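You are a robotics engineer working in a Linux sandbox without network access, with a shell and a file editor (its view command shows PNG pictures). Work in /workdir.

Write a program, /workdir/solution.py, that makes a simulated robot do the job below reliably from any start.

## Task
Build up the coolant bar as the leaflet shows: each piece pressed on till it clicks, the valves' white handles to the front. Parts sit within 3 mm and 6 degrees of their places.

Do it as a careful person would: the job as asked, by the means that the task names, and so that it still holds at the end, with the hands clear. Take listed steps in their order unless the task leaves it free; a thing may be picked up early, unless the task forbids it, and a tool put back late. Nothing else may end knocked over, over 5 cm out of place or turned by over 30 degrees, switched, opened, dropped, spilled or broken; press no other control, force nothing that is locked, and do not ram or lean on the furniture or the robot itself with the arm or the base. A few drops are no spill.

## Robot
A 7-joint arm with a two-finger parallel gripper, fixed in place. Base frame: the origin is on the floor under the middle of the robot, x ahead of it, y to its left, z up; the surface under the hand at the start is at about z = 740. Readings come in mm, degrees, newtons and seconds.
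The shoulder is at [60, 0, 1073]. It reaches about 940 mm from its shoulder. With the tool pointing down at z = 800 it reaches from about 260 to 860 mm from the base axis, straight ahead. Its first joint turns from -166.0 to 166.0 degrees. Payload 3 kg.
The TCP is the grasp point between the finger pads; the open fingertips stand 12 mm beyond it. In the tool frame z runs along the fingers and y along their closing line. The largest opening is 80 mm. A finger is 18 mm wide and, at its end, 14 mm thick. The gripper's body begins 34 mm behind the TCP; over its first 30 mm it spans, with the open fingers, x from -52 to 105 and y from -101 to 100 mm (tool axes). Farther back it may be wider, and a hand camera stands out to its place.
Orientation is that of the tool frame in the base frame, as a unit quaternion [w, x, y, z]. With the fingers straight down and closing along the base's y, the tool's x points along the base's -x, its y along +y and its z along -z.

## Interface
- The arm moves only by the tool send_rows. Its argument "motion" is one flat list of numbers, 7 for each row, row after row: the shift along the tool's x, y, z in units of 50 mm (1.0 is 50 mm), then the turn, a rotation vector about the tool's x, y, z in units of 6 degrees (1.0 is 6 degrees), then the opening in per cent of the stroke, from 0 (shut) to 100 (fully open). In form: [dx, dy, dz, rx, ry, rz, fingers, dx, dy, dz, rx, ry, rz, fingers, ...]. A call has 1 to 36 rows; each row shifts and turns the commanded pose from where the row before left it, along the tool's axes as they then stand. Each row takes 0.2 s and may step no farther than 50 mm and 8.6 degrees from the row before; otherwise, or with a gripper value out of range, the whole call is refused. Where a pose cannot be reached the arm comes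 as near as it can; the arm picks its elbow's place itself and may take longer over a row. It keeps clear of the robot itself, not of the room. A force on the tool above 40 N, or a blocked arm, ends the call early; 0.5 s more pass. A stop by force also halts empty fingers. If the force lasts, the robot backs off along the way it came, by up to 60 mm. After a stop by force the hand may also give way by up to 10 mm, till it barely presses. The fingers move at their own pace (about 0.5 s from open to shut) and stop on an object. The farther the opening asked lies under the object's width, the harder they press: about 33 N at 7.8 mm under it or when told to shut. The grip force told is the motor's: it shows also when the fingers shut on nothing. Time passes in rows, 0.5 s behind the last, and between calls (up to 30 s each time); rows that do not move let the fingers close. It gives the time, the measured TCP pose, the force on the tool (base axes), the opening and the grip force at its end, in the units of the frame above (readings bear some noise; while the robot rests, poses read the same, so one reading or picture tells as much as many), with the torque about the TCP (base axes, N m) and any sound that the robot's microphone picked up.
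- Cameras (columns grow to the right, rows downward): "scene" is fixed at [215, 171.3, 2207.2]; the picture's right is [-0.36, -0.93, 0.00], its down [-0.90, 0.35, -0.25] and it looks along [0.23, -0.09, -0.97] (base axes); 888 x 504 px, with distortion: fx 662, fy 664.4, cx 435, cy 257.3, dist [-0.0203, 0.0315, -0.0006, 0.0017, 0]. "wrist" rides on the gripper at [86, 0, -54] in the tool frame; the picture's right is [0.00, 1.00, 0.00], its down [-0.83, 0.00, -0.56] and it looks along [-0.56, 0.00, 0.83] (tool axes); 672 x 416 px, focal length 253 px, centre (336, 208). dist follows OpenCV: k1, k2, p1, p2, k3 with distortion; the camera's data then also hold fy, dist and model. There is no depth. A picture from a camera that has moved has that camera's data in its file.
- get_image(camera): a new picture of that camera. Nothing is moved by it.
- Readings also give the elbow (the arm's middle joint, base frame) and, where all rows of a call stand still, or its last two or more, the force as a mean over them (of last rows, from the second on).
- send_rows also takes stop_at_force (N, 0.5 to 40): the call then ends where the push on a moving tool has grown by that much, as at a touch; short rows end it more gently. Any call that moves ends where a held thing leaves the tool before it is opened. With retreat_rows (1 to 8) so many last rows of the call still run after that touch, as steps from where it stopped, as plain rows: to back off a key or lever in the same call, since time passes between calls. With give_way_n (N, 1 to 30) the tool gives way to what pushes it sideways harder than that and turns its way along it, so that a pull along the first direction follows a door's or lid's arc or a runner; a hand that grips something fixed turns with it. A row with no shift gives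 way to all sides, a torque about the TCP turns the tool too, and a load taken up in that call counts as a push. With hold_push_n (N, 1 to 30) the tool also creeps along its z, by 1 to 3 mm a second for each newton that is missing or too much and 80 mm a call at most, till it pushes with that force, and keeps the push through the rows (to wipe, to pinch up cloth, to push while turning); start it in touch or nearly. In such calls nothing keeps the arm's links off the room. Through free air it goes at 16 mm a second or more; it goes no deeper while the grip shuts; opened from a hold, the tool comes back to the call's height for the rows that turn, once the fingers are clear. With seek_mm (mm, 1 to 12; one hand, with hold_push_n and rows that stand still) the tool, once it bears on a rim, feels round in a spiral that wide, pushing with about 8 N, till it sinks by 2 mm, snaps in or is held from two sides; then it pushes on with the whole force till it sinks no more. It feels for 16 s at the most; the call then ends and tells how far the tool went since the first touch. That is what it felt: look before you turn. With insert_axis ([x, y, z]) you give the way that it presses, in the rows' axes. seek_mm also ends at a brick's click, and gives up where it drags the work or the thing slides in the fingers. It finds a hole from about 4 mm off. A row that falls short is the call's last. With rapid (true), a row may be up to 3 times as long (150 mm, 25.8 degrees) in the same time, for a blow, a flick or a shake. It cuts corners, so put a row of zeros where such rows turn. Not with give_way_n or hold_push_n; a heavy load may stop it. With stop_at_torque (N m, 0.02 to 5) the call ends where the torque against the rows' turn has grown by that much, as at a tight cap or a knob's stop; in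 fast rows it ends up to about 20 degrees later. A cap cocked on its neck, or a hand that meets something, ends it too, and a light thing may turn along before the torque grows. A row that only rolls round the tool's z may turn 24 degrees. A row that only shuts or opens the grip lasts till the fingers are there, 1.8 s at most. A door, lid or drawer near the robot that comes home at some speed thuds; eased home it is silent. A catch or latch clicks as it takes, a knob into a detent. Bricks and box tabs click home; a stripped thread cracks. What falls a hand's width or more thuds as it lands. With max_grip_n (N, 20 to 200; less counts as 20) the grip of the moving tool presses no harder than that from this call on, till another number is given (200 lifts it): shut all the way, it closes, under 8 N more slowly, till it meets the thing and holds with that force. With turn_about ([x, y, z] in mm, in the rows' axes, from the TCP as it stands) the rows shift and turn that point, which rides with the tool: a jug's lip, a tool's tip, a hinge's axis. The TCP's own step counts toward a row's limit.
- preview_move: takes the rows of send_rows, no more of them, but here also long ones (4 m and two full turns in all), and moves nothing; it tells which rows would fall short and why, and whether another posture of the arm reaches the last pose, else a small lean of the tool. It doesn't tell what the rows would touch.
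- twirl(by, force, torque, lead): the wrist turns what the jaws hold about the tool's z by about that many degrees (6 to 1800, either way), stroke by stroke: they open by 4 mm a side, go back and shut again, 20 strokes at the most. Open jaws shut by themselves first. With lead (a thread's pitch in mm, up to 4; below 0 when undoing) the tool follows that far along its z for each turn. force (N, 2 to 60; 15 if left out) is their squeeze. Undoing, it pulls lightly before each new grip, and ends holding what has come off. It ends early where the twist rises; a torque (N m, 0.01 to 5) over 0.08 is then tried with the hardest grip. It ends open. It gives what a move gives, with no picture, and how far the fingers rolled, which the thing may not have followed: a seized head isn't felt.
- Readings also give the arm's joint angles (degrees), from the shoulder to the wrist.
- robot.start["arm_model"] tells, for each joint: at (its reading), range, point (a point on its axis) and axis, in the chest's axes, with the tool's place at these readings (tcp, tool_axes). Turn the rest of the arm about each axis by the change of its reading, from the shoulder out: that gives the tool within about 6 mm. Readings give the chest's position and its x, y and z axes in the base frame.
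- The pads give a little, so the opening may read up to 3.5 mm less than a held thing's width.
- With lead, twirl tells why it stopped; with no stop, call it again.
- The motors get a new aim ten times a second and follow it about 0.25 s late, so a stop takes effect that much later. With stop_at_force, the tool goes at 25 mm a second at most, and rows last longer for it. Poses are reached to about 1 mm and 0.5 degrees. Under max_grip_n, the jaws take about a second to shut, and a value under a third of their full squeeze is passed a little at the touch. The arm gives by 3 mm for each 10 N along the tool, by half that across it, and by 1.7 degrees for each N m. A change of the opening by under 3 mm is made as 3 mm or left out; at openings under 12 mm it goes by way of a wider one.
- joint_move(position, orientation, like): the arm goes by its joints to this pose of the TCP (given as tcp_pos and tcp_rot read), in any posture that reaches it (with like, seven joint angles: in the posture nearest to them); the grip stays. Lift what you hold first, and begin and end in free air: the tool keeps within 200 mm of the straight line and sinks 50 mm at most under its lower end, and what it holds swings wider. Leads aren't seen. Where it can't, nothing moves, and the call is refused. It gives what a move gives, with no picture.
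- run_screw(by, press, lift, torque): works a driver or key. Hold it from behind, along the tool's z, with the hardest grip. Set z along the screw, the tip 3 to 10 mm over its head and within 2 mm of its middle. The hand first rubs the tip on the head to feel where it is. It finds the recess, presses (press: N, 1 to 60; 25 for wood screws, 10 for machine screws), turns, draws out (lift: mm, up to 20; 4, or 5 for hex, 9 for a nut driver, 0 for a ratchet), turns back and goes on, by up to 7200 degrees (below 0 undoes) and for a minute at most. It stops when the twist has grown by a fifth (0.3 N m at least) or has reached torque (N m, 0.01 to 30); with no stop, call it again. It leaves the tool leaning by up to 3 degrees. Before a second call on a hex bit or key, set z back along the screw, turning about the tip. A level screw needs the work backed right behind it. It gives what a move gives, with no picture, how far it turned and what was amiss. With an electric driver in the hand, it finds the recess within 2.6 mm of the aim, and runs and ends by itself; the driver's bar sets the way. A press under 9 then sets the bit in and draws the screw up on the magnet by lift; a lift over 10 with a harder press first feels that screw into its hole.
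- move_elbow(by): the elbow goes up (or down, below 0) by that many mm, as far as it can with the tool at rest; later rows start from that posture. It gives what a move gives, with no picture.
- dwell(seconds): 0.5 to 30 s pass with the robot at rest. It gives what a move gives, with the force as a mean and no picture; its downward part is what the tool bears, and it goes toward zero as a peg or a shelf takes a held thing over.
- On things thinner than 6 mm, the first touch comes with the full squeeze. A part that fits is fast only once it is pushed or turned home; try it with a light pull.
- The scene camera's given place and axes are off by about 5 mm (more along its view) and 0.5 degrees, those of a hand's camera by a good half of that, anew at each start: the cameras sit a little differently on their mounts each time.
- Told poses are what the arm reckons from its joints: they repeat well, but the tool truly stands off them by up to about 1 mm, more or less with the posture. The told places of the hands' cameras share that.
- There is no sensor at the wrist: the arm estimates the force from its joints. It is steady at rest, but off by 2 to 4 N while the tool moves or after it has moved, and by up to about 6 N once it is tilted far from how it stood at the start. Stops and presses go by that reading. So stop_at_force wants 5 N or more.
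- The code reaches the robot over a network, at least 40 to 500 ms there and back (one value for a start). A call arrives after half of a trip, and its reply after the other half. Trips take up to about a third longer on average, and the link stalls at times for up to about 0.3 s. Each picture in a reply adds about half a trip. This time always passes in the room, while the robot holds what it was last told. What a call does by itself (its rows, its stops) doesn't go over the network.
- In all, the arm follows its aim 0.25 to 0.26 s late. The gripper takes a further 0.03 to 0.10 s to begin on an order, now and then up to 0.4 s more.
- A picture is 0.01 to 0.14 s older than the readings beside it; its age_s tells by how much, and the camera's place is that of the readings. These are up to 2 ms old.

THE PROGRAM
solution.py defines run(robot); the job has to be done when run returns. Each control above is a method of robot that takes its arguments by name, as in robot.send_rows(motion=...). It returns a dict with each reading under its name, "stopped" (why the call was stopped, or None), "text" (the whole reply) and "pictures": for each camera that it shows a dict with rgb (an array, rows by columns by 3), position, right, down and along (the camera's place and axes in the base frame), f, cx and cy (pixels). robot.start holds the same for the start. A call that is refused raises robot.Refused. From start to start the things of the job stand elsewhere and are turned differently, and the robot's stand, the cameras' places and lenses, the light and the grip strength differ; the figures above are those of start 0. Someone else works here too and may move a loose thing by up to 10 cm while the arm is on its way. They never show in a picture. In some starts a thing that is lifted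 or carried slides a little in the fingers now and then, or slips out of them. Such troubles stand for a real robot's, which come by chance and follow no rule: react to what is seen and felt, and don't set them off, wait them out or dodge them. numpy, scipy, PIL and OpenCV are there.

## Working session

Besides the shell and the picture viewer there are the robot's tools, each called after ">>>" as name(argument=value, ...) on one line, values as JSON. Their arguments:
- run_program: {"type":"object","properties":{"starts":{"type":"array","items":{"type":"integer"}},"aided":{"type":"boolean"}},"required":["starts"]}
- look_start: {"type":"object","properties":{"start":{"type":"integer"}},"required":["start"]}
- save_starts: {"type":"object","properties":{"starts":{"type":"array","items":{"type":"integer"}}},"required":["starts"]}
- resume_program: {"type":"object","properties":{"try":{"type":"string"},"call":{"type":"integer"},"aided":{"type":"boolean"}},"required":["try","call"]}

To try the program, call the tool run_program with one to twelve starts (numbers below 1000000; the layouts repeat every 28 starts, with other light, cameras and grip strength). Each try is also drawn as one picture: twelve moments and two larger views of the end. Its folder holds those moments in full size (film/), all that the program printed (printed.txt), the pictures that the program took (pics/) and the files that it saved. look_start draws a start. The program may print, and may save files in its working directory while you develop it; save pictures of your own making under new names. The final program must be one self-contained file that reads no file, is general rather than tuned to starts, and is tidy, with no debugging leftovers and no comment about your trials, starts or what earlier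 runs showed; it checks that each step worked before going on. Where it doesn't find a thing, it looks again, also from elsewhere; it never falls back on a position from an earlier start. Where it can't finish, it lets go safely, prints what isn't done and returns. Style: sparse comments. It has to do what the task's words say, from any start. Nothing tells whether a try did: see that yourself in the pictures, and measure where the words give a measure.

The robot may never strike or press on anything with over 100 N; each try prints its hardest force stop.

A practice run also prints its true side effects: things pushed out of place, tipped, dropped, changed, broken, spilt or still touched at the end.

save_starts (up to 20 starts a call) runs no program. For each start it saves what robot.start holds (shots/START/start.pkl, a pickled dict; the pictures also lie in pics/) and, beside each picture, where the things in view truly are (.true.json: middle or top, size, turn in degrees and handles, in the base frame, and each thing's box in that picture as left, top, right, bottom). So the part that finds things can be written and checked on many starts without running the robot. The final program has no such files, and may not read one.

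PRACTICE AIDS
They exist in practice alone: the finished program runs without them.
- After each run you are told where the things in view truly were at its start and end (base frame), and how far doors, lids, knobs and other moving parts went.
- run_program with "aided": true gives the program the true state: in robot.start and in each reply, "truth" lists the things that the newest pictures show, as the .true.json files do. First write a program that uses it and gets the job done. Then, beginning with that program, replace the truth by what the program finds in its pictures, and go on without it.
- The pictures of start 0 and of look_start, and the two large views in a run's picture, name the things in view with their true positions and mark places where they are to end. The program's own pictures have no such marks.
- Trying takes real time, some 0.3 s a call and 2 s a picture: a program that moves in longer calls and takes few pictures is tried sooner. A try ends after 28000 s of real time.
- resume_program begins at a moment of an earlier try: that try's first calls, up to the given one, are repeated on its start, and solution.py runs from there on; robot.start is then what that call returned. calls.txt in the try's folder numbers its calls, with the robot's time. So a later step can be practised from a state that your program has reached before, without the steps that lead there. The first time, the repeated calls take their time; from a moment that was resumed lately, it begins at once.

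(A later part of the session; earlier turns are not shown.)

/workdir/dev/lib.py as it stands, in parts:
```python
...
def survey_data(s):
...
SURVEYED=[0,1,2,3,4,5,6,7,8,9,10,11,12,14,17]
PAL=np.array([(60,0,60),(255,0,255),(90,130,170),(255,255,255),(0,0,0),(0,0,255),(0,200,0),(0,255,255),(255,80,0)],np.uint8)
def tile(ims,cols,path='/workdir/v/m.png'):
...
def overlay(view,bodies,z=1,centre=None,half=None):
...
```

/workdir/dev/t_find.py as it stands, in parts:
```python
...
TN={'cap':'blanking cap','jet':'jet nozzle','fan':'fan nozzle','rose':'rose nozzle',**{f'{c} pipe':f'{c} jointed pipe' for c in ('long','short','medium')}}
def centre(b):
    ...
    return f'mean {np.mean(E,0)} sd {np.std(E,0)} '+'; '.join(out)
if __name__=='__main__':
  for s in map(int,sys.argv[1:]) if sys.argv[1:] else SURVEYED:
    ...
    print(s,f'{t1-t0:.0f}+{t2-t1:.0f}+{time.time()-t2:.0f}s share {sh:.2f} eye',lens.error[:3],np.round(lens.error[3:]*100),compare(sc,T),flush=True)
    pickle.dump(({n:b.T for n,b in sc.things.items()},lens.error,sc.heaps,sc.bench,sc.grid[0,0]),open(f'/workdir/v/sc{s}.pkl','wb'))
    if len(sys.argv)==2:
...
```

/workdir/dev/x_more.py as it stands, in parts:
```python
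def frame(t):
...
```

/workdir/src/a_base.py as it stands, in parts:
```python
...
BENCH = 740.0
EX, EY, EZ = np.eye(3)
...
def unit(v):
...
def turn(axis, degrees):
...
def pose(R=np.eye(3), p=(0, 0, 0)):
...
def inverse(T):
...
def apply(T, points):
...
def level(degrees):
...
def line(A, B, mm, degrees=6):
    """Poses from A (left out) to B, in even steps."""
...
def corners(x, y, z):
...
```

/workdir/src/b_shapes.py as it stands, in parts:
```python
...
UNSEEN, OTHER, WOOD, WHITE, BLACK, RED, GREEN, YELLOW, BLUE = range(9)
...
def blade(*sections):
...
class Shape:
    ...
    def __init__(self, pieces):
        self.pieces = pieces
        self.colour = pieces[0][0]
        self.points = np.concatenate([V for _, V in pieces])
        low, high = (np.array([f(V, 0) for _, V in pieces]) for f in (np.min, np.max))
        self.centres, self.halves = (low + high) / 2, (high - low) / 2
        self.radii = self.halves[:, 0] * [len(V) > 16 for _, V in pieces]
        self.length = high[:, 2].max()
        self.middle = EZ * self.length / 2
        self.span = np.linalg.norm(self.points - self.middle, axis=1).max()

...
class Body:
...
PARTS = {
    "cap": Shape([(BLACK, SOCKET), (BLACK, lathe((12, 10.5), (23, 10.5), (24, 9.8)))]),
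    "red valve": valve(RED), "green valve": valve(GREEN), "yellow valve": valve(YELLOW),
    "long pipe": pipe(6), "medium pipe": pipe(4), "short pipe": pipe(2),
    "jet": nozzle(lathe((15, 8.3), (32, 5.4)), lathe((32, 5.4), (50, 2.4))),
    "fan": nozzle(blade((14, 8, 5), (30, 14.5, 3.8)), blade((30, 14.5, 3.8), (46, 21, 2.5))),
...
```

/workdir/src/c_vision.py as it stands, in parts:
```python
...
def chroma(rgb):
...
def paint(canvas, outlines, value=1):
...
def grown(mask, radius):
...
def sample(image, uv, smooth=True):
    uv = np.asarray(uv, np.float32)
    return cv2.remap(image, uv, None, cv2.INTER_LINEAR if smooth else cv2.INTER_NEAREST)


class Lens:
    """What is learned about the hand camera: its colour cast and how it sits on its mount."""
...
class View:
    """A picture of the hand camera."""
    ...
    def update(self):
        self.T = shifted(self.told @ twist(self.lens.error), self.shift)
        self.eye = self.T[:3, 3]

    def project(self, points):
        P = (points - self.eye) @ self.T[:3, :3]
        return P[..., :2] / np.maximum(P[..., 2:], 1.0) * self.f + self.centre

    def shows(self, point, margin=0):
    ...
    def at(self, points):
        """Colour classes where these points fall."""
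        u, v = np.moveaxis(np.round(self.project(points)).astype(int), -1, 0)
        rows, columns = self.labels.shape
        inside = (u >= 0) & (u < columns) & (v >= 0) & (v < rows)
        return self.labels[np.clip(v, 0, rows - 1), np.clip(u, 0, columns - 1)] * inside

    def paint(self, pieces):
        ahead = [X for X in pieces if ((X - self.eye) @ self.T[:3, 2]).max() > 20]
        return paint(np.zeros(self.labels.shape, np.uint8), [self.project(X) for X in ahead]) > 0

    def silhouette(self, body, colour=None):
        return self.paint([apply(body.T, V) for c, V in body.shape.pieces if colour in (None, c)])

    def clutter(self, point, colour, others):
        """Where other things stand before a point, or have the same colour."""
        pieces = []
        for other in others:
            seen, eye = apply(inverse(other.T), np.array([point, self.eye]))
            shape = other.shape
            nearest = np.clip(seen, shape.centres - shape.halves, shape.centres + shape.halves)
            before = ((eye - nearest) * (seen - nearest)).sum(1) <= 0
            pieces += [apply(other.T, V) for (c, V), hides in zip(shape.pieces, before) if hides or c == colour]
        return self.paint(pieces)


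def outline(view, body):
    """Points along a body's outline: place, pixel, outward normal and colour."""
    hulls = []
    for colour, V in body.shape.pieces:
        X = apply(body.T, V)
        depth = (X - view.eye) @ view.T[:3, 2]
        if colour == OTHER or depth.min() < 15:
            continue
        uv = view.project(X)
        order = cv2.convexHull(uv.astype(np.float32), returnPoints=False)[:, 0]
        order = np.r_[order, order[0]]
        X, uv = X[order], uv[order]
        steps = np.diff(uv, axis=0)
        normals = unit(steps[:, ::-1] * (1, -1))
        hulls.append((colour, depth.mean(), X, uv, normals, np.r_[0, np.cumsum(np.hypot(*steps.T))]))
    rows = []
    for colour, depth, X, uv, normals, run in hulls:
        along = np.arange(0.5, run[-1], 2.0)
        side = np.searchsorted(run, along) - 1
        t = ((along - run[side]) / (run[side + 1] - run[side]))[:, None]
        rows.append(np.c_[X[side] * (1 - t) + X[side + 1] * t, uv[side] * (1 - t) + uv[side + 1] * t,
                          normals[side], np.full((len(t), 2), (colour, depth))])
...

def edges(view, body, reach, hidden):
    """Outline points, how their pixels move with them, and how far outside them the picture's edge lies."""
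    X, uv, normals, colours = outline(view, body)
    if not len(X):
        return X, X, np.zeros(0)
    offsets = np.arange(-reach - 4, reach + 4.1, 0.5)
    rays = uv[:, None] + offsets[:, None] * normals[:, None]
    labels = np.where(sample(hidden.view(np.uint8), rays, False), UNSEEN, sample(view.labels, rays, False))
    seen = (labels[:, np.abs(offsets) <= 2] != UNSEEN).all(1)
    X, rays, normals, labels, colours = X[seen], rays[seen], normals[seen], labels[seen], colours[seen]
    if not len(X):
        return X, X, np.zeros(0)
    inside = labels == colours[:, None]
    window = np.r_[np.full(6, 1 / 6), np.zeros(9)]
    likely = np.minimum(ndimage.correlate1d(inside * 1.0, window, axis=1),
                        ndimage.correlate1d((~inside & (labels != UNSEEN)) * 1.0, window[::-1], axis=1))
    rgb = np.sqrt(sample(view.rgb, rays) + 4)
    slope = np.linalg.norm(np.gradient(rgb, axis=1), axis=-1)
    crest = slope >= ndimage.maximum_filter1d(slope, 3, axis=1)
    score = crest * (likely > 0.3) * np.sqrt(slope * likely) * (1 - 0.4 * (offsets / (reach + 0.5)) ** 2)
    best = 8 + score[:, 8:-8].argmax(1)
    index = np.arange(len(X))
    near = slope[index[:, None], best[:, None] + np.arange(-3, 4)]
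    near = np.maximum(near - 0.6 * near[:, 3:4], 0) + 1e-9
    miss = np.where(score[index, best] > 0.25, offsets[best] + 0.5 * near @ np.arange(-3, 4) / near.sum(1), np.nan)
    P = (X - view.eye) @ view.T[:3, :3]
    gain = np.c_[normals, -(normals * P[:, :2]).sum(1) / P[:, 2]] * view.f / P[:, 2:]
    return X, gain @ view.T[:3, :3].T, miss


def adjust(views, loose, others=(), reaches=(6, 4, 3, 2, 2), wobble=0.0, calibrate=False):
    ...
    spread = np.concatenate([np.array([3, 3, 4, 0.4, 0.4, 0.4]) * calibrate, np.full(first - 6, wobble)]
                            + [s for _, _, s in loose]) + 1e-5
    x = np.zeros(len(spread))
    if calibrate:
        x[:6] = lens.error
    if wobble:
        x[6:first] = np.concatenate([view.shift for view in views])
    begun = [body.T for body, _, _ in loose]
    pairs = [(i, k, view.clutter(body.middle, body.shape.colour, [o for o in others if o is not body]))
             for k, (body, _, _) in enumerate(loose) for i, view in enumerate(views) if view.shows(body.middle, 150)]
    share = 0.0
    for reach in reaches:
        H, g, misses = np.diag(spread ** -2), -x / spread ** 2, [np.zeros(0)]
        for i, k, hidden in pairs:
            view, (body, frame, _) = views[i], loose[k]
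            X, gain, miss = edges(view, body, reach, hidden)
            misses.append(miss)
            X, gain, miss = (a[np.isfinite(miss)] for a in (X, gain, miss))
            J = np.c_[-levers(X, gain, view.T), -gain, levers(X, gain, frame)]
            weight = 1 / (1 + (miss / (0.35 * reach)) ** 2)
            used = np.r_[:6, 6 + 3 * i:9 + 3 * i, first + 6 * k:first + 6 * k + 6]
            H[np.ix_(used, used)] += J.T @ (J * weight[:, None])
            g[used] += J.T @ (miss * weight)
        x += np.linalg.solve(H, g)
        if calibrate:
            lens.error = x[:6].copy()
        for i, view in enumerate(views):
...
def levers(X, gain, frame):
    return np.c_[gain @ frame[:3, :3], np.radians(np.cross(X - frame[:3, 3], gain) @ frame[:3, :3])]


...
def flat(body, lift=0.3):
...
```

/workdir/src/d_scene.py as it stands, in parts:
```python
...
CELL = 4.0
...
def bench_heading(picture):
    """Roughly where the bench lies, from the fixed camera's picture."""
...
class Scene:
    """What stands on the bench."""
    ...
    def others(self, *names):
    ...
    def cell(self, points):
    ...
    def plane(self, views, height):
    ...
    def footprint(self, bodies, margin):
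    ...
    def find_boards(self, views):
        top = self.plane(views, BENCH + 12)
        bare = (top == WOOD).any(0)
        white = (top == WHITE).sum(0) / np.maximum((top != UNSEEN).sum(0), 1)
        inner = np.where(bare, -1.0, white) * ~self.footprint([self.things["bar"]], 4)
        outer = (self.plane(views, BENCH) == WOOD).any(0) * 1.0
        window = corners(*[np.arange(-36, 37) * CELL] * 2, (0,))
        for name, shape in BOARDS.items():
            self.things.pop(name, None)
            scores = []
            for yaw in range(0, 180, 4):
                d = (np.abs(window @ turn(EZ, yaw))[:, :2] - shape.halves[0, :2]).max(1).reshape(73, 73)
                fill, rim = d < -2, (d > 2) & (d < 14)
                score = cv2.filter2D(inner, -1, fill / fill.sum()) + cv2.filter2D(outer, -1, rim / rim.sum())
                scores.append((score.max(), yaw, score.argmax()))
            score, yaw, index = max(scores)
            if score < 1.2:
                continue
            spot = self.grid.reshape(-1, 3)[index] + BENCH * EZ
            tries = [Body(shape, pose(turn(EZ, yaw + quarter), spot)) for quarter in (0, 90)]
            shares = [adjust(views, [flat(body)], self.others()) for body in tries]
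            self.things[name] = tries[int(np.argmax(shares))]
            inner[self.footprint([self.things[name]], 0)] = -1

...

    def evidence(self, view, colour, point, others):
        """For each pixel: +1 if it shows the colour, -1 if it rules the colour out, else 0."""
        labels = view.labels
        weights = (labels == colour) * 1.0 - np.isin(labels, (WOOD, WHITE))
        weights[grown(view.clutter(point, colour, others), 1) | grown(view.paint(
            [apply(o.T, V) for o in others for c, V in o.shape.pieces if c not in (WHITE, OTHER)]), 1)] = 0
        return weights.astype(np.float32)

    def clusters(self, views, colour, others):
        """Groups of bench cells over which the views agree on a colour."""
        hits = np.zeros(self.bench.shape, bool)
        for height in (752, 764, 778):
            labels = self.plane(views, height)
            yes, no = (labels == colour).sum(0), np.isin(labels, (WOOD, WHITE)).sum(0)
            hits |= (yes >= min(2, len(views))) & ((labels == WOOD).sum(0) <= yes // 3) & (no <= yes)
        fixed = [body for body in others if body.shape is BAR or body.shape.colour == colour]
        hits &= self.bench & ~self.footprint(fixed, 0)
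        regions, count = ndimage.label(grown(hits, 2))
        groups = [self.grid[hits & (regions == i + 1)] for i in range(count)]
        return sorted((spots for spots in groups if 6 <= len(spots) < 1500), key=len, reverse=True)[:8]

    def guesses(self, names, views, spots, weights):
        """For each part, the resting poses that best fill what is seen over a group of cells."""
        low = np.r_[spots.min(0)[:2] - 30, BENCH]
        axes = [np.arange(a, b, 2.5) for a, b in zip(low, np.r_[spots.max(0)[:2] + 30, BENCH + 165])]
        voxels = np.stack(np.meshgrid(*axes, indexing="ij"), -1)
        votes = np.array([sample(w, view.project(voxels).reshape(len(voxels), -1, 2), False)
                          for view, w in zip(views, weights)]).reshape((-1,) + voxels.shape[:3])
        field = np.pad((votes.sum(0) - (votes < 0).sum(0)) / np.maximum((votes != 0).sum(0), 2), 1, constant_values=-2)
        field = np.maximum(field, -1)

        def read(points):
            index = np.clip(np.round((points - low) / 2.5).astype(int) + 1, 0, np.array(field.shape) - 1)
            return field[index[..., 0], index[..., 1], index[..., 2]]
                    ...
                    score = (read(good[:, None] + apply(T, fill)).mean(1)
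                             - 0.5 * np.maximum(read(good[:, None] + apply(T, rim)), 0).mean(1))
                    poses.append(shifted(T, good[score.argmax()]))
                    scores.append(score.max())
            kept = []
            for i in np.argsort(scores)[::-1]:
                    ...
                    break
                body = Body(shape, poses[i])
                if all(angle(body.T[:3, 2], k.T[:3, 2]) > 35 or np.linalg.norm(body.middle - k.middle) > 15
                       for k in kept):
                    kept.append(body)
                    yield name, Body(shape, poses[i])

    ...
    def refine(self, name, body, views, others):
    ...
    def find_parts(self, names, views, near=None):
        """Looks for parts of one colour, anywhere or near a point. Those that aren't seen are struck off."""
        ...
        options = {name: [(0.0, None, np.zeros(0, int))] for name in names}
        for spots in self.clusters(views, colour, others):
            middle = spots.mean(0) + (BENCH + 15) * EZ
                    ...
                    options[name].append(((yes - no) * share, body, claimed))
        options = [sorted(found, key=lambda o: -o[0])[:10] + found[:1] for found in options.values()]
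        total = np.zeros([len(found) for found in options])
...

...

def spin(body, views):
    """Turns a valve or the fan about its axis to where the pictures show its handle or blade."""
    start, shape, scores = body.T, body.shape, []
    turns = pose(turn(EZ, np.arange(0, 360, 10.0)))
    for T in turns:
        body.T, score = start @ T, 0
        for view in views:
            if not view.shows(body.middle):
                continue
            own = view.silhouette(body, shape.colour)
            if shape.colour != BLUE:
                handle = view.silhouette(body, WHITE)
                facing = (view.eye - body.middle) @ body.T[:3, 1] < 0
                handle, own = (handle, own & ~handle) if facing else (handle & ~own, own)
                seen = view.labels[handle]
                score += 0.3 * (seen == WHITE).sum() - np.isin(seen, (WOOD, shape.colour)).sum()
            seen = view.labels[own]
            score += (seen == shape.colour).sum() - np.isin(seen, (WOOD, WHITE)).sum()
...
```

```bash
cd /workdir; python3 - <<'E'
s=open('src/b_shapes.py').read()
s=s.replace('''        self.points = np.concatenate([V for _, V in pieces])
''','''        self.colours = np.array([colour for colour, _ in pieces])
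        self.points = np.concatenate([V for _, V in pieces])
        ends = np.cumsum([len(V) for _, V in pieces])
        self.slices = [slice(a, b) for a, b in zip([0, *ends], ends)]
''')
open('src/b_shapes.py','w').write(s)
s=open('src/c_vision.py').read()
a=s.index("    def paint(self, pieces):"); b=s.index("def edges(")
s=s[:a]+'''    def paint(self, pieces):
        ahead = [X for X in pieces if ((X - self.eye) @ self.T[:3, 2]).max() > 20]
        return paint(np.zeros(self.labels.shape, np.uint8), [self.project(X) for X in ahead]) > 0

    def silhouette(self, body, colour=None):
        return self.paint([apply(body.T, V) for c, V in body.shape.pieces if colour in (None, c)])

    def clutter(self, point, span, colours, others):
        """Where, round a point, other things stand before it or have one of these colours."""
        pieces, ray = [], unit(point - self.eye)
        for other in others:
            shape = other.shape
            offsets = apply(other.T, shape.centres) - self.eye
            along = offsets @ ray
            aside = np.linalg.norm(offsets - along[:, None] * ray, axis=1) - np.linalg.norm(shape.halves, axis=1)
            close = aside < (span + 15) * along / np.linalg.norm(point - self.eye)
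            if close.any():
                seen, eye = apply(inverse(other.T), np.array([point, self.eye]))
                nearest = np.clip(seen, shape.centres - shape.halves, shape.centres + shape.halves)
                hides = (((eye - nearest) * (seen - nearest)).sum(1) <= 0) | np.isin(shape.colours, colours)
                pieces += [apply(other.T, shape.pieces[i][1]) for i in np.flatnonzero(close & hides)]
        return self.paint(pieces)


def outline(view, body):
    """Points along a body's outline: place, pixel, outward normal and colour."""
    shape = body.shape
    X = apply(body.T, shape.points)
    uv, depth = view.project(X).astype(np.float32), (X - view.eye) @ view.T[:3, 2]
    drawn = [(c, s) for c, s in zip(shape.colours, shape.slices) if c != OTHER and depth[s].min() > 15]
    if not drawn:
        return X[:0], uv[:0], uv[:0], shape.colours[:0]
    hulls = [cv2.convexHull(uv[s], returnPoints=False)[:, 0] + s.start for _, s in drawn]
    sizes = np.array([len(hull) for hull in hulls])
    firsts = np.cumsum(sizes) - sizes
    tails = np.concatenate(hulls)
    heads = np.roll(tails, -1)
    heads[firsts + sizes - 1] = tails[firsts]
    steps = uv[heads] - uv[tails]
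    normals = unit(steps[:, ::-1] * (1, -1))
    lengths = np.hypot(*steps.T)
    run = np.cumsum(lengths)
    along = np.arange(0.5, run[-1], max(2.0, run[-1] / 500))
    side = np.searchsorted(run, along)
    t = ((run[side] - along) / lengths[side])[:, None]
    places, pixels = (A[tails[side]] * t + A[heads[side]] * (1 - t) for A in (X, uv))
    piece = np.searchsorted(firsts, side, "right") - 1
    colours, depths = np.array([c for c, _ in drawn]), np.array([depth[s].mean() for _, s in drawn])
    beyond = normals @ (pixels + normals[side]).T - (uv[tails] * normals).sum(1)[:, None]
    covers = (colours[:, None] == colours[piece]) | (depths[:, None] < depths[piece])
    keep = ~(covers & ~np.logical_or.reduceat(beyond > 0, firsts)).any(0)
    return places[keep], pixels[keep], normals[side][keep], colours[piece][keep]


'''+s[b:]
s=s.replace('''view.clutter(body.middle, body.shape.colour, [o for o in others if o is not body]))
''','''view.clutter(body.middle, body.shape.span, [body.shape.colour], [o for o in others if o is not body]))
''')
s=s.replace("J = np.c_[-levers(X, gain, view.T), -gain, levers(X, gain, frame)]","J = np.hstack([-levers(X, gain, view.T), -gain, levers(X, gain, frame)])")
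s=s.replace("return np.c_[gain @ frame[:3, :3], np.radians(np.cross(X - frame[:3, 3], gain) @ frame[:3, :3])]","return np.hstack([gain @ frame[:3, :3], np.radians(np.cross(X - frame[:3, 3], gain) @ frame[:3, :3])])")
s=s.replace("gain = np.c_[normals, -(normals * P[:, :2]).sum(1) / P[:, 2]] * view.f / P[:, 2:]","gain = np.column_stack([normals, -(normals * P[:, :2]).sum(1) / P[:, 2]]) * view.f / P[:, 2:]")
s=s.replace('''        u, v = np.moveaxis(np.round(self.project(points)).astype(int), -1, 0)
        rows, columns = self.labels.shape
        inside = (u >= 0) & (u < columns) & (v >= 0) & (v < rows)
        return self.labels[np.clip(v, 0, rows - 1), np.clip(u, 0, columns - 1)] * inside
''','''        return sample(self.labels, self.project(points), False)
''')
s=s.replace('''        P = (points - self.eye) @ self.T[:3, :3]
        return P[..., :2] / np.maximum(P[..., 2:], 1.0) * self.f + self.centre
''','''        P = (points.reshape(-1, 3) - self.eye) @ self.T[:3, :3]
        uv = P[:, :2] * (self.f / np.maximum(P[:, 2:], 1.0)) + self.centre
        return uv.reshape(points.shape[:-1] + (2,))
''')
s=s.replace("    uv = np.asarray(uv, np.float32)\n","    uv = np.clip(uv, -9, 9999).astype(np.float32)\n")
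open('src/c_vision.py','w').write(s)

s=open('src/d_scene.py').read()
a=s.index("    def evidence("); b=s.index("    def clusters(")
s=s[:a]+'''    def evidence(self, view, colour, point, others):
        """For each pixel: +1 if it shows the colour, -1 if it rules the colour out, else 0."""
        labels = view.labels
        weights = (labels == colour).astype(np.float32) - ((labels == WOOD) | (labels == WHITE))
        return weights * ~grown(view.clutter(point, 120, (BLACK, RED, GREEN, YELLOW, BLUE), others), 1)

'''+s[b:]
s=s.replace('''        window = corners(*[np.arange(-36, 37) * CELL] * 2, (0,))
''','''        inner, outer = (image[::2, ::2].astype(np.float32) for image in (inner, outer))
        window = corners(*[np.arange(-18, 19) * 2 * CELL] * 2, (0,))
''').replace("reshape(73, 73)","reshape(37, 37)").replace("fill, rim = d < -2, (d > 2) & (d < 14)","fill, rim = d < -3, (d > 3) & (d < 16)")
s=s.replace("spot = self.grid.reshape(-1, 3)[index]","spot = self.grid[::2, ::2].reshape(-1, 3)[index]").replace("inner[self.footprint([self.things[name]], 0)] = -1","inner[self.footprint([self.things[name]], 0)[::2, ::2]] = -1")
s=s.replace("[flat(body)], self.others()) for body in tries]","[flat(body)], self.others(), (8, 6, 4, 2, 2)) for body in tries]")
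s=s.replace('''        low = np.r_[spots.min(0)[:2] - 30, BENCH]
        axes = [np.arange(a, b, 2.5) for a, b in zip(low, np.r_[spots.max(0)[:2] + 30, BENCH + 165])]
''','''        low = np.r_[spots.min(0)[:2] - 20, BENCH]
        high = np.r_[spots.max(0)[:2] + 20, BENCH + 20 + max(PARTS[name].length for name in names)]
        axes = [np.arange(a, b, 2.5) for a, b in zip(low, high)]
''')
s=s.replace('''                body = Body(shape, poses[i])
                if all(angle''','''                body = Body(shape, poses[i])
                if all(angle''').replace("yield name, Body(shape, poses[i])","yield scores[i], name, Body(shape, poses[i])")
a=s.index("        for spots in self.clusters(views, colour, others):"); b=s.index("        options = [sorted(")
s=s[:a]+'''        guesses = []
        for spots in self.clusters(views, colour, others):
            if near is None or np.linalg.norm((spots - near)[:, :2], axis=1).min() < 30:
                weights = [self.evidence(view, colour, spots.mean(0) + (BENCH + 15) * EZ, others) for view in views]
                guesses += [guess + (weights,) for guess in self.guesses(names, views, spots, weights)]
        for name in names:
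            ranked = sorted((guess for guess in guesses if guess[1] == name), key=lambda guess: -guess[0])
            for score, _, body, weights in ranked[:6]:
                if score < ranked[0][0] - 0.3 and len(options[name]) > 2:
                    break
                share = self.refine(name, body, views, others)
                (yes, no), claimed = self.pixels(body, views, weights, colour)
                sunk = BENCH - apply(body.T, body.shape.points)[:, 2].min()
                if yes > 2 * no and share > 0.45 and -30 < sunk < 5:
                    options[name].append(((yes - no) * share, body, claimed))
'''+s[b:]
s=s.replace("[sorted(found, key=lambda o: -o[0])[:10] + found[:1] for found in options.values()]","list(options.values())")
s=s.replace("reverse=True)[:8]","reverse=True)[:12]")
a=s.index("def spin(")
s=s[:a]+'''def spin(body, views):
    """Turns a valve or the fan about its axis to where the pictures show its handle or blade."""
    shape = body.shape
    fan = shape.colour == BLUE
    marks = (corners((-15, -11, 11, 15), (0,), (36, 40, 43)) if fan
             else corners((0,), (-26, -23, -20), (20, 24, 28, 32, 35)))
    turns = body.T @ pose(turn(EZ, np.arange(0, 360, 6.0)))
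    points, scores = apply(turns, marks), np.zeros(len(turns))
    for view in views:
        labels = view.at(points)
        if fan:
            scores += ((labels == BLUE) * 1.0 - np.isin(labels, (WOOD, WHITE))).sum(1)
        else:
            facing = (turns[:, :3, 1] @ unit(body.middle - view.eye) > 0)[:, None]
            scores += ((labels == WHITE) * 0.4 - (labels == WOOD) - facing * (labels == shape.colour)).sum(1)
    body.T = turns[ndimage.gaussian_filter1d(scores, 2, mode="wrap").argmax()]
'''
open('src/d_scene.py','w').write(s)
E
export OMP_NUM_THREADS=1; python3 -m cProfile -s tottime dev/t_find.py 4 | head -14 | cut -c1-150
```

```text
4 3+24+1s share 0.87 eye [ 0.8 -1.6 -3.1] [-24.  17.   4.] mean [ 0.1  1.  -1.3] sd [1.2 3.5 1. ] cap MISSING; green valve [-0.7  1.  -2.2] t2 y0; yel
         3395096 function calls (3375932 primitive calls) in 30.589 seconds

   Ordered by: internal time

   ncalls  tottime  percall  cumtime  percall filename:lineno(function)
     9894    4.448    0.000    4.493    0.000 c_vision.py:76(project)
     2954    1.861    0.001    9.363    0.003 c_vision.py:143(edges)
     3026    1.810    0.001    4.455    0.001 c_vision.py:113(outline)
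      360    1.371    0.004    1.371    0.004 {filter2D}
   111023    1.321    0.000    1.321    0.000 {method 'reduce' of 'numpy.ufunc' objects}
     7366    1.212    0.000    2.162    0.000 d_scene.py:174(read)
    24486    0.979    0.000    1.041    0.000 _methods.py:98(_clip)
      147    0.778    0.005    4.939    0.034 d_scene.py:163(guesses)
```

```bash
cd /workdir; python3 - <<'E'
s=open('src/c_vision.py').read()
s=s.replace('''        P = (points.reshape(-1, 3) - self.eye) @ self.T[:3, :3]
        uv = P[:, :2] * (self.f / np.maximum(P[:, 2:], 1.0)) + self.centre
        return uv.reshape(points.shape[:-1] + (2,))
''','''        P = self.matrix[:, :3] @ points.reshape(-1, 3).T + self.matrix[:, 3:]
        uv = P[:2] / np.maximum(P[2], 1.0) + self.centre[:, None]
        return cv2.transpose(uv).reshape(points.shape[:-1] + (2,))
''').replace('''        self.eye = self.T[:3, 3]
''','''        self.eye = self.T[:3, 3]
        self.matrix = np.diag([self.f, self.f, 1]) @ inverse(self.T)[:3]
''')
open('src/c_vision.py','w').write(s)
E
cat > dev/t_dbg.py <<'E'
exec(open('/workdir/dev/t_find.py').read().split("if __name__")[0])
def load(s):
    S,T=survey_data(s); th,err,heaps,bench,g0=pickle.load(open(f'/workdir/v/sc{s}.pkl','rb'))
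    lens=Lens(S[1]['pictures']['wrist']['rgb']); lens.error=err; V=[View(o['pictures']['wrist'],80,lens) for o in S[1:]]
    sc=Scene(bench_heading(S[0]['pictures']['scene'])); sc.heaps,sc.bench=heaps,bench
    sc.things={n:Body({**PARTS,**BOARDS,'bar':BAR}[n],P) for n,P in th.items()}
    return sc,V,T
if __name__=='__main__':
    ims=[];lab=[]
    for a in sys.argv[1:]:
        s,n=a.split(':'); n=n.replace('_',' '); sc,V,T=load(int(s)); c=np.array(T[TN.get(n,n)]['centre'])
        k=0
        for v in sorted(V,key=lambda v:np.linalg.norm(v.eye-c)):
            if v.at(c[None,None])[0,0]==UNSEEN or k==4: continue
            h=24 if 'pipe' not in n else 40
            ims.append(cv2.resize(overlay(v,sc.others(),5,c,h),(245,245),interpolation=cv2.INTER_AREA)); p=v.project(c).round(); k+=1
            ims.append(cv2.resize(cv2.getRectSubPix(PAL[v.labels],(2*h+1,2*h+1),tuple(map(float,p))),(245,245),interpolation=0))
        while len(ims)%8: ims.append(ims[0]*0)
        old=sc.refine
        def ref(name,b,views,others):
            p=b.middle; r=old(name,b,views,others); print('  ',name,p-c,b.middle-c,b.T[:3,2]*10,f'share {r:.2f}',end=' '); return r
        oldp=sc.pixels
        def pix(*a):
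            r=oldp(*a); print(r[0]); return r
        sc.refine=ref; sc.pixels=pix; print(a,[ (len(g),g.mean(0)[:2]-c[:2]) for g in sc.clusters(V,PARTS[n].colour,sc.others(n))]); sc.find_parts([n],V,c)
    tile(ims,8)
E
export OMP_NUM_THREADS=1; python3 dev/t_dbg.py 4:cap 4:yellow_valve
```

```text
4:cap [(72, array([ 667.7, -764.7])), (60, array([ 201. , -411.1])), (48, array([ 501.4, -553.1])), (27, array([ 0.7, -0.9])), (14, array([-226. ,  114.9])), (7, array([ 759.2, -673.1]))]
   cap [ 2.  -2.8  1. ] [ 0.4 -1.3 -0.3] [7.3 6.7 1.1] share 0.57 [585. 417.]
   cap [ 2.  -2.8  1. ] [ 0.6  0.3 -2.2] [-4.8  8.1  3.3] share 0.73 [611. 401.]
   cap [-2.  -2.8  1. ] [-0.2 -0.2 -4.8] [-8.8 -4.7 -0.3] share 0.44 [570. 408.]
   cap [ 2.  -2.8  1. ] [ 1.4 -1.3 -2.6] [ 6.7 -7.1 -2.3] share 0.67 [611. 415.]
4:yellow_valve [(49, array([8.2, 8.3]))]
   yellow valve [ 5.   5.2 -0.5] [ 4.2  7.7 -3. ] [ 0.1 -0.4 10. ] share 0.58 [676. 266.]
```

View /workdir/v/m.png

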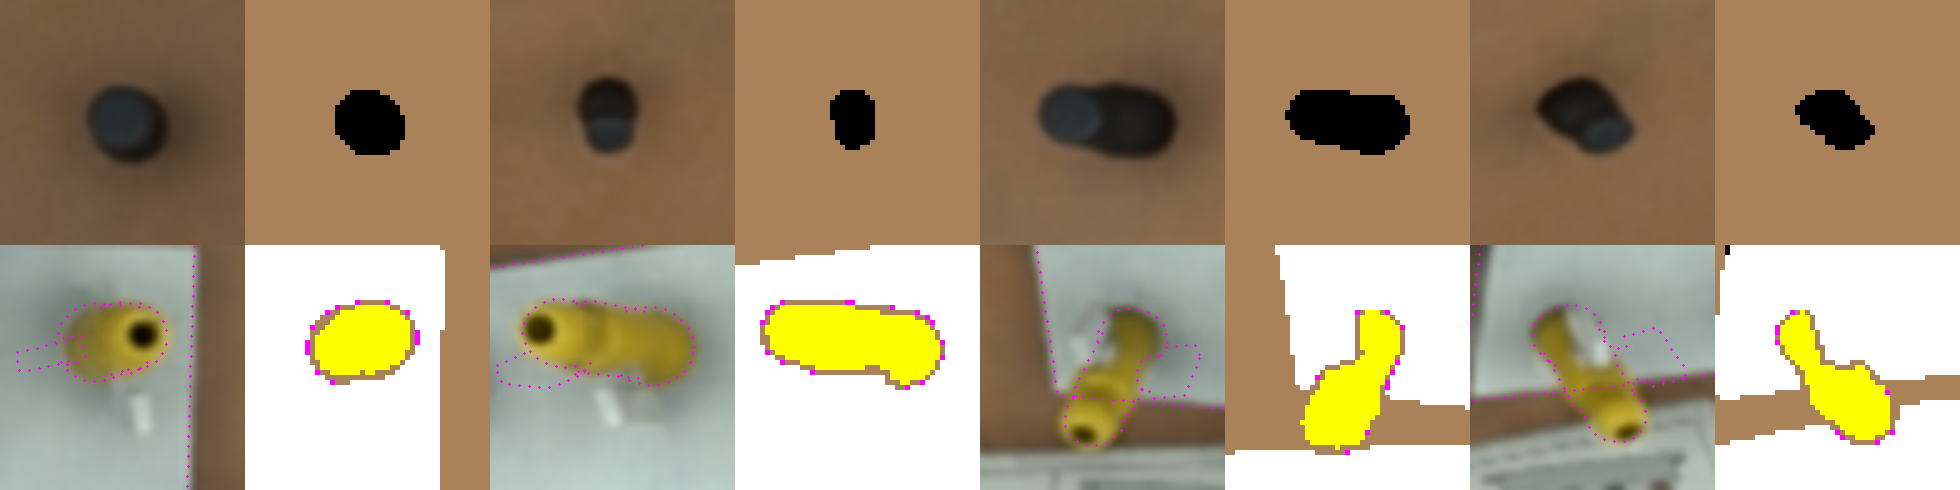

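```bash
cd /workdir; python3 - <<'E'
s=open('src/d_scene.py').read()
s=s.replace('''            facing = (turns[:, :3, 1] @ unit(body.middle - view.eye) > 0)[:, None]
            scores += ((labels == WHITE) * 0.4 - (labels == WOOD) - facing * (labels == shape.colour)).sum(1)
''','''            facing = (turns[:, :3, 1] @ unit(body.middle - view.eye) > 0)[:, None]
            over = sample(view.silhouette(body, shape.colour).view(np.uint8), view.project(points), False) > 0
            white, own = labels == WHITE, labels == shape.colour
            scores += np.where(over, facing * (white * 1.0 - own), 0.1 * white - (labels == WOOD)).sum(1)
''').replace("corners((0,), (-26, -23, -20), (20, 24, 28, 32, 35)))","corners((-1.5, 1.5), (-26, -23, -20), (20, 24, 28, 32, 35)))")
s=s.replace("yes > 2 * no and","yes > 1.2 * no and")
open('src/d_scene.py','w').write(s)
E
export OMP_NUM_THREADS=1 OPENBLAS_NUM_THREADS=1; (python3 dev/t_find.py 0 1 2 3 4 5 6 7 > v/a.txt &  python3 dev/t_find.py 8 9 10 11 12 14 17 > v/b.txt; wait); cat v/a.txt v/b.txt
cat > dev/t_blk.py <<'E'
exec(open('/workdir/dev/t_dbg.py').read().split("\nif __name__")[0])
H=np.zeros((3,150,200))
for s in SURVEYED:
    sc,V,T=load(s); S,_=survey_data(s)
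    for v,o in zip(V,S[1:]):
        a,b,l=chroma(o['pictures']['wrist']['rgb']); t=a+b-sum(v.lens.cast); l=l-np.median(l[v.labels==WOOD])
        allm=np.any([v.silhouette(B) for B in sc.others()],0)
        for n,B in sc.things.items():
            if n in PARTS and B.shape.colour==BLACK:
                m=v.silhouette(B); ok=(v.labels!=UNSEEN)&~grown(v.clutter(B.middle,80,[],sc.others(n)),2)
                inn=~grown(~m,1)&ok; out=grown(m,6)&~grown(m,1)&ok&~grown(allm&~m,1)
                H[2]+=np.histogram2d(l[inn],t[inn],(150,200),[[-2.2,.8],[-.6,1.0]])[0]; H[1]+=np.histogram2d(l[out],t[out],(150,200),[[-2.2,.8],[-.6,1.]])[0]
im=cv2.resize((np.log1p(H)/np.log1p(H.max())*300).clip(0,255).astype(np.uint8).transpose(1,2,0),(800,600),interpolation=0)
for t in np.arange(-.4,1,.2): x=int((t+.6)*500); cv2.line(im,(x,0),(x,600),(255,100,100)); cv2.putText(im,f'{t:.1f}',(x,12),0,.4,(255,255,255))
for l in np.arange(-2,.8,.25): y=int((l+2.2)*200); cv2.line(im,(0,y),(800,y),(255,100,100)); cv2.putText(im,f'{l:.2f}',(0,y),0,.4,(255,255,255))
cv2.imwrite('v/m.png',im)
E
python3 dev/t_blk.py
```

```text
0 2+11+1s share 0.87 eye [-1.8 -1.3 -1.1] [-19.  -1. -11.] mean [-0.2 -0.8 -0.6] sd [0.6 1.  0.8] short pipe [ 0.  -2.6 -1.8] t0 y0; fan [-1.8 -1.8 -1.5] t2 y0
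1 1+13+1s share 0.83 eye [-1.6  1.1 -3.5] [ 16. -21.   1.] mean [ 0.9  0.7 -1.3] sd [0.6 1.3 1.1] cap [ 1.1  1.1 -1.6] t100 y0; yellow valve [ 1.3  2.2 -1.6] t1 y-1; long pipe [ 0.9 -0.9 -2.5] t0 y0; short pipe [ 0.4  0.  -2.5] t1 y0; rose [ 1.6 -1.1 -2.7] t2 y0; valve board [1.8 2.5 1.3] t0 y0
2 1+9+1s share 0.87 eye [-0.6  1.1 -0.5] [ 2. 19.  8.] mean [ 37.6 -20.4  -0.4] sd [123.   72.8   0.3] cap [ 445.7 -261.5   -0.5] t91 y0; green valve [ 6.3 13.5 -0.6] t2 y0
3 1+12+1s share 0.90 eye [-0.6 -3.  -1.7] [-24.   7.  10.] mean [0.4 1.1 0.6] sd [0.8 1.  0.7] cap [-0.3  3.3 -1.2] t91 y0; valve board [-1.   2.1  1. ] t0 y0
4 1+13+1s share 0.87 eye [ 0.8 -1.7 -3.2] [-25.  17.   4.] mean [ 0.4  0.  -1.3] sd [0.6 0.8 0.9] cap [ 0.6  0.1 -1.9] t81 y0; green valve [-0.7  1.  -2.2] t2 y0
5 1+11+1s share 0.86 eye [-3.6 -0.8 -1.5] [ -6.   2. -25.] mean [ 1.6 -0.5 -0.9] sd [1.9 3.  1. ] red valve [ 7.  -9.8 -3.1] t1 y0; jet [ 3.2  0.1 -1. ] t2 y0; fan [ 1.2 -0.9  0.7] t-6 y0
6 no bar
7 1+11+1s share 0.87 eye [ 3.1 -0.3  1.3] [  7.  14. -16.] mean [-1.5  0.3  1.2] sd [1.2 0.8 0.8] cap [-3.9  1.6 -0.2] t96 y0; red valve [-2.6 -0.5  1.7] t2 y-1; yellow valve [-2.3  0.   1.3] t1 y0; jet [-1.6  1.8  1.4] t1 y0; fan [-0.9 -0.7  2.6] t-4 y0; valve board [-2.3 -0.2  2.2] t0 y0
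8 2+12+1s share 0.89 eye [-0.9 -2.4 -0.1] [-16.  17. -37.] mean [-0.4 -1.5  1.5] sd [0.5 0.7 0.7] green valve [-1.2 -1.6  1.5] t-2 y0; long pipe [-0.1 -2.3  1.4] t0 y0; short pipe [ 0.3 -2.7  1.5] t-1 y0; jet [-1.5 -0.7  2.5] t-0 y0; fan [-0.7 -1.9  2.6] t-2 y0; pipe board [-0.6 -2.   2.2] t0 y0
9 1+13+1s share 0.84 eye [ 1.8 -0.9  0.7] [ -3.  10. -12.] mean [-1.1  0.9  1.4] sd [0.7 0.7 0.8] cap [-0.6  2.3 -0.3] t66 y0; green valve [-2.   0.5  2.9] t-1 y0; jet [-2.2  0.6  1.8] t-0 y0; rose [-1.   1.4  2. ] t-4 y0; valve board [-1.3  1.5  2.1] t0 y0
10 2+10+1s share 0.83 eye [0.  0.7 2.4] [-15.  19.   4.] mean [ 1.4  0.9 -0.6] sd [3.7 1.7 0.8] cap [-1.4  2.6 -1.8] t75 y0; green valve [13.4  6.  -1.3] t1 y151; fan [ 1.2 -0.4  0.9] t-7 y0
11 1+10+1s share 0.88 eye [3.3 1.9 4.9] [ 0.  9. -3.] mean [-0.4 -0.3  0.4] sd [0.6 0.6 0.7] fan [-1.2 -0.1  2.1] t-7 y0; rose [-0.3 -0.6 -0.2] t-5 y0
12 1+12+1s share 0.84 eye [-1.3 -0.2 -0.8] [ 5. 12.  2.] mean [ 2.3 -0.2 -0. ] sd [4.  1.3 0.7] cap [ 2.1  0.3 -0.8] t72 y0; red valve [15.4 -4.1 -0.1] t2 y0
14 1+12+1s share 0.89 eye [-0.4 -2.1 -3. ] [-4.  6. 18.] mean [-0.3 -0.4 -0.3] sd [0.8 0.6 1.6] cap [ 1.8 -0.9 -5.1] t75 y0
17 2+10+1s share 0.90 eye [-0.1  4.2  1.9] [  5. -22.   0.] mean [-0.3 -0.7  0.9] sd [0.6 1.  0.5] medium pipe [ 0.8 -2.5  0.8] t-1 y0Traceback (most recent call last):
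  File "/workdir/dev/t_blk.py", line 4, in <module>
    sc,V,T=load(s); S,_=survey_data(s)
           ~~~~^^^
  File "<string>", line 3, in load
FileNotFoundError: [Errno 2] No such file or directory: '/workdir/v/sc6.pkl'
```

View /workdir/v/m.png

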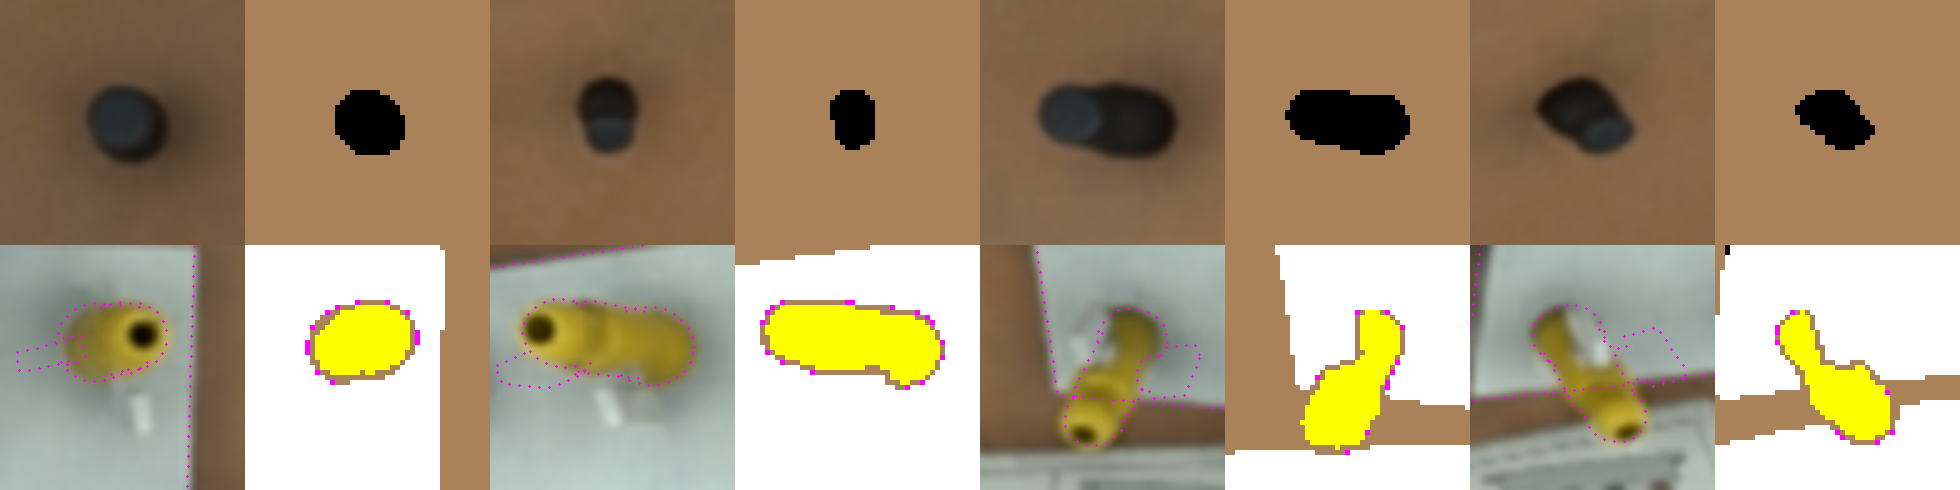

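```bash
cd /workdir; export OMP_NUM_THREADS=1; sed -i 's/for s in SURVEYED:/for s in [s for s in SURVEYED if s!=6]:/' dev/t_blk.py; python3 dev/t_blk.py; python3 - <<'E'
exec(open('/workdir/dev/lib.py').read())
S,T=survey_data(6); lens=Lens(S[1]['pictures']['wrist']['rgb']); V=[View(o['pictures']['wrist'],80,lens) for o in S[1:]]
sc=Scene(-45); labels=sc.plane(V,785); seen=np.maximum((labels!=0).sum(0),2)
votes={c:ndimage.gaussian_filter((labels==c).sum(0)/seen,2.) for c in PORTS}
spots=sc.grid[votes[RED]>.08]; yaws=np.arange(360.)
pl={c:spots[:,None]+level(yaws)*(x-PORTS[RED]) for c,x in PORTS.items()}
s=np.prod([votes[c][sc.cell(pl[c])]+.01 for c in PORTS],0); i,k=np.unravel_index(s.argmax(),s.shape); print(s.max(),spots[i],k,[round(votes[c][sc.cell(pl[c][i,k])],2) for c in PORTS])
E
```

```text
0.049659515248232346 [ 451.6 -387.6    0. ] 225 [np.float64(0.3), np.float64(0.68), np.float64(0.46), np.float64(0.5)]
```

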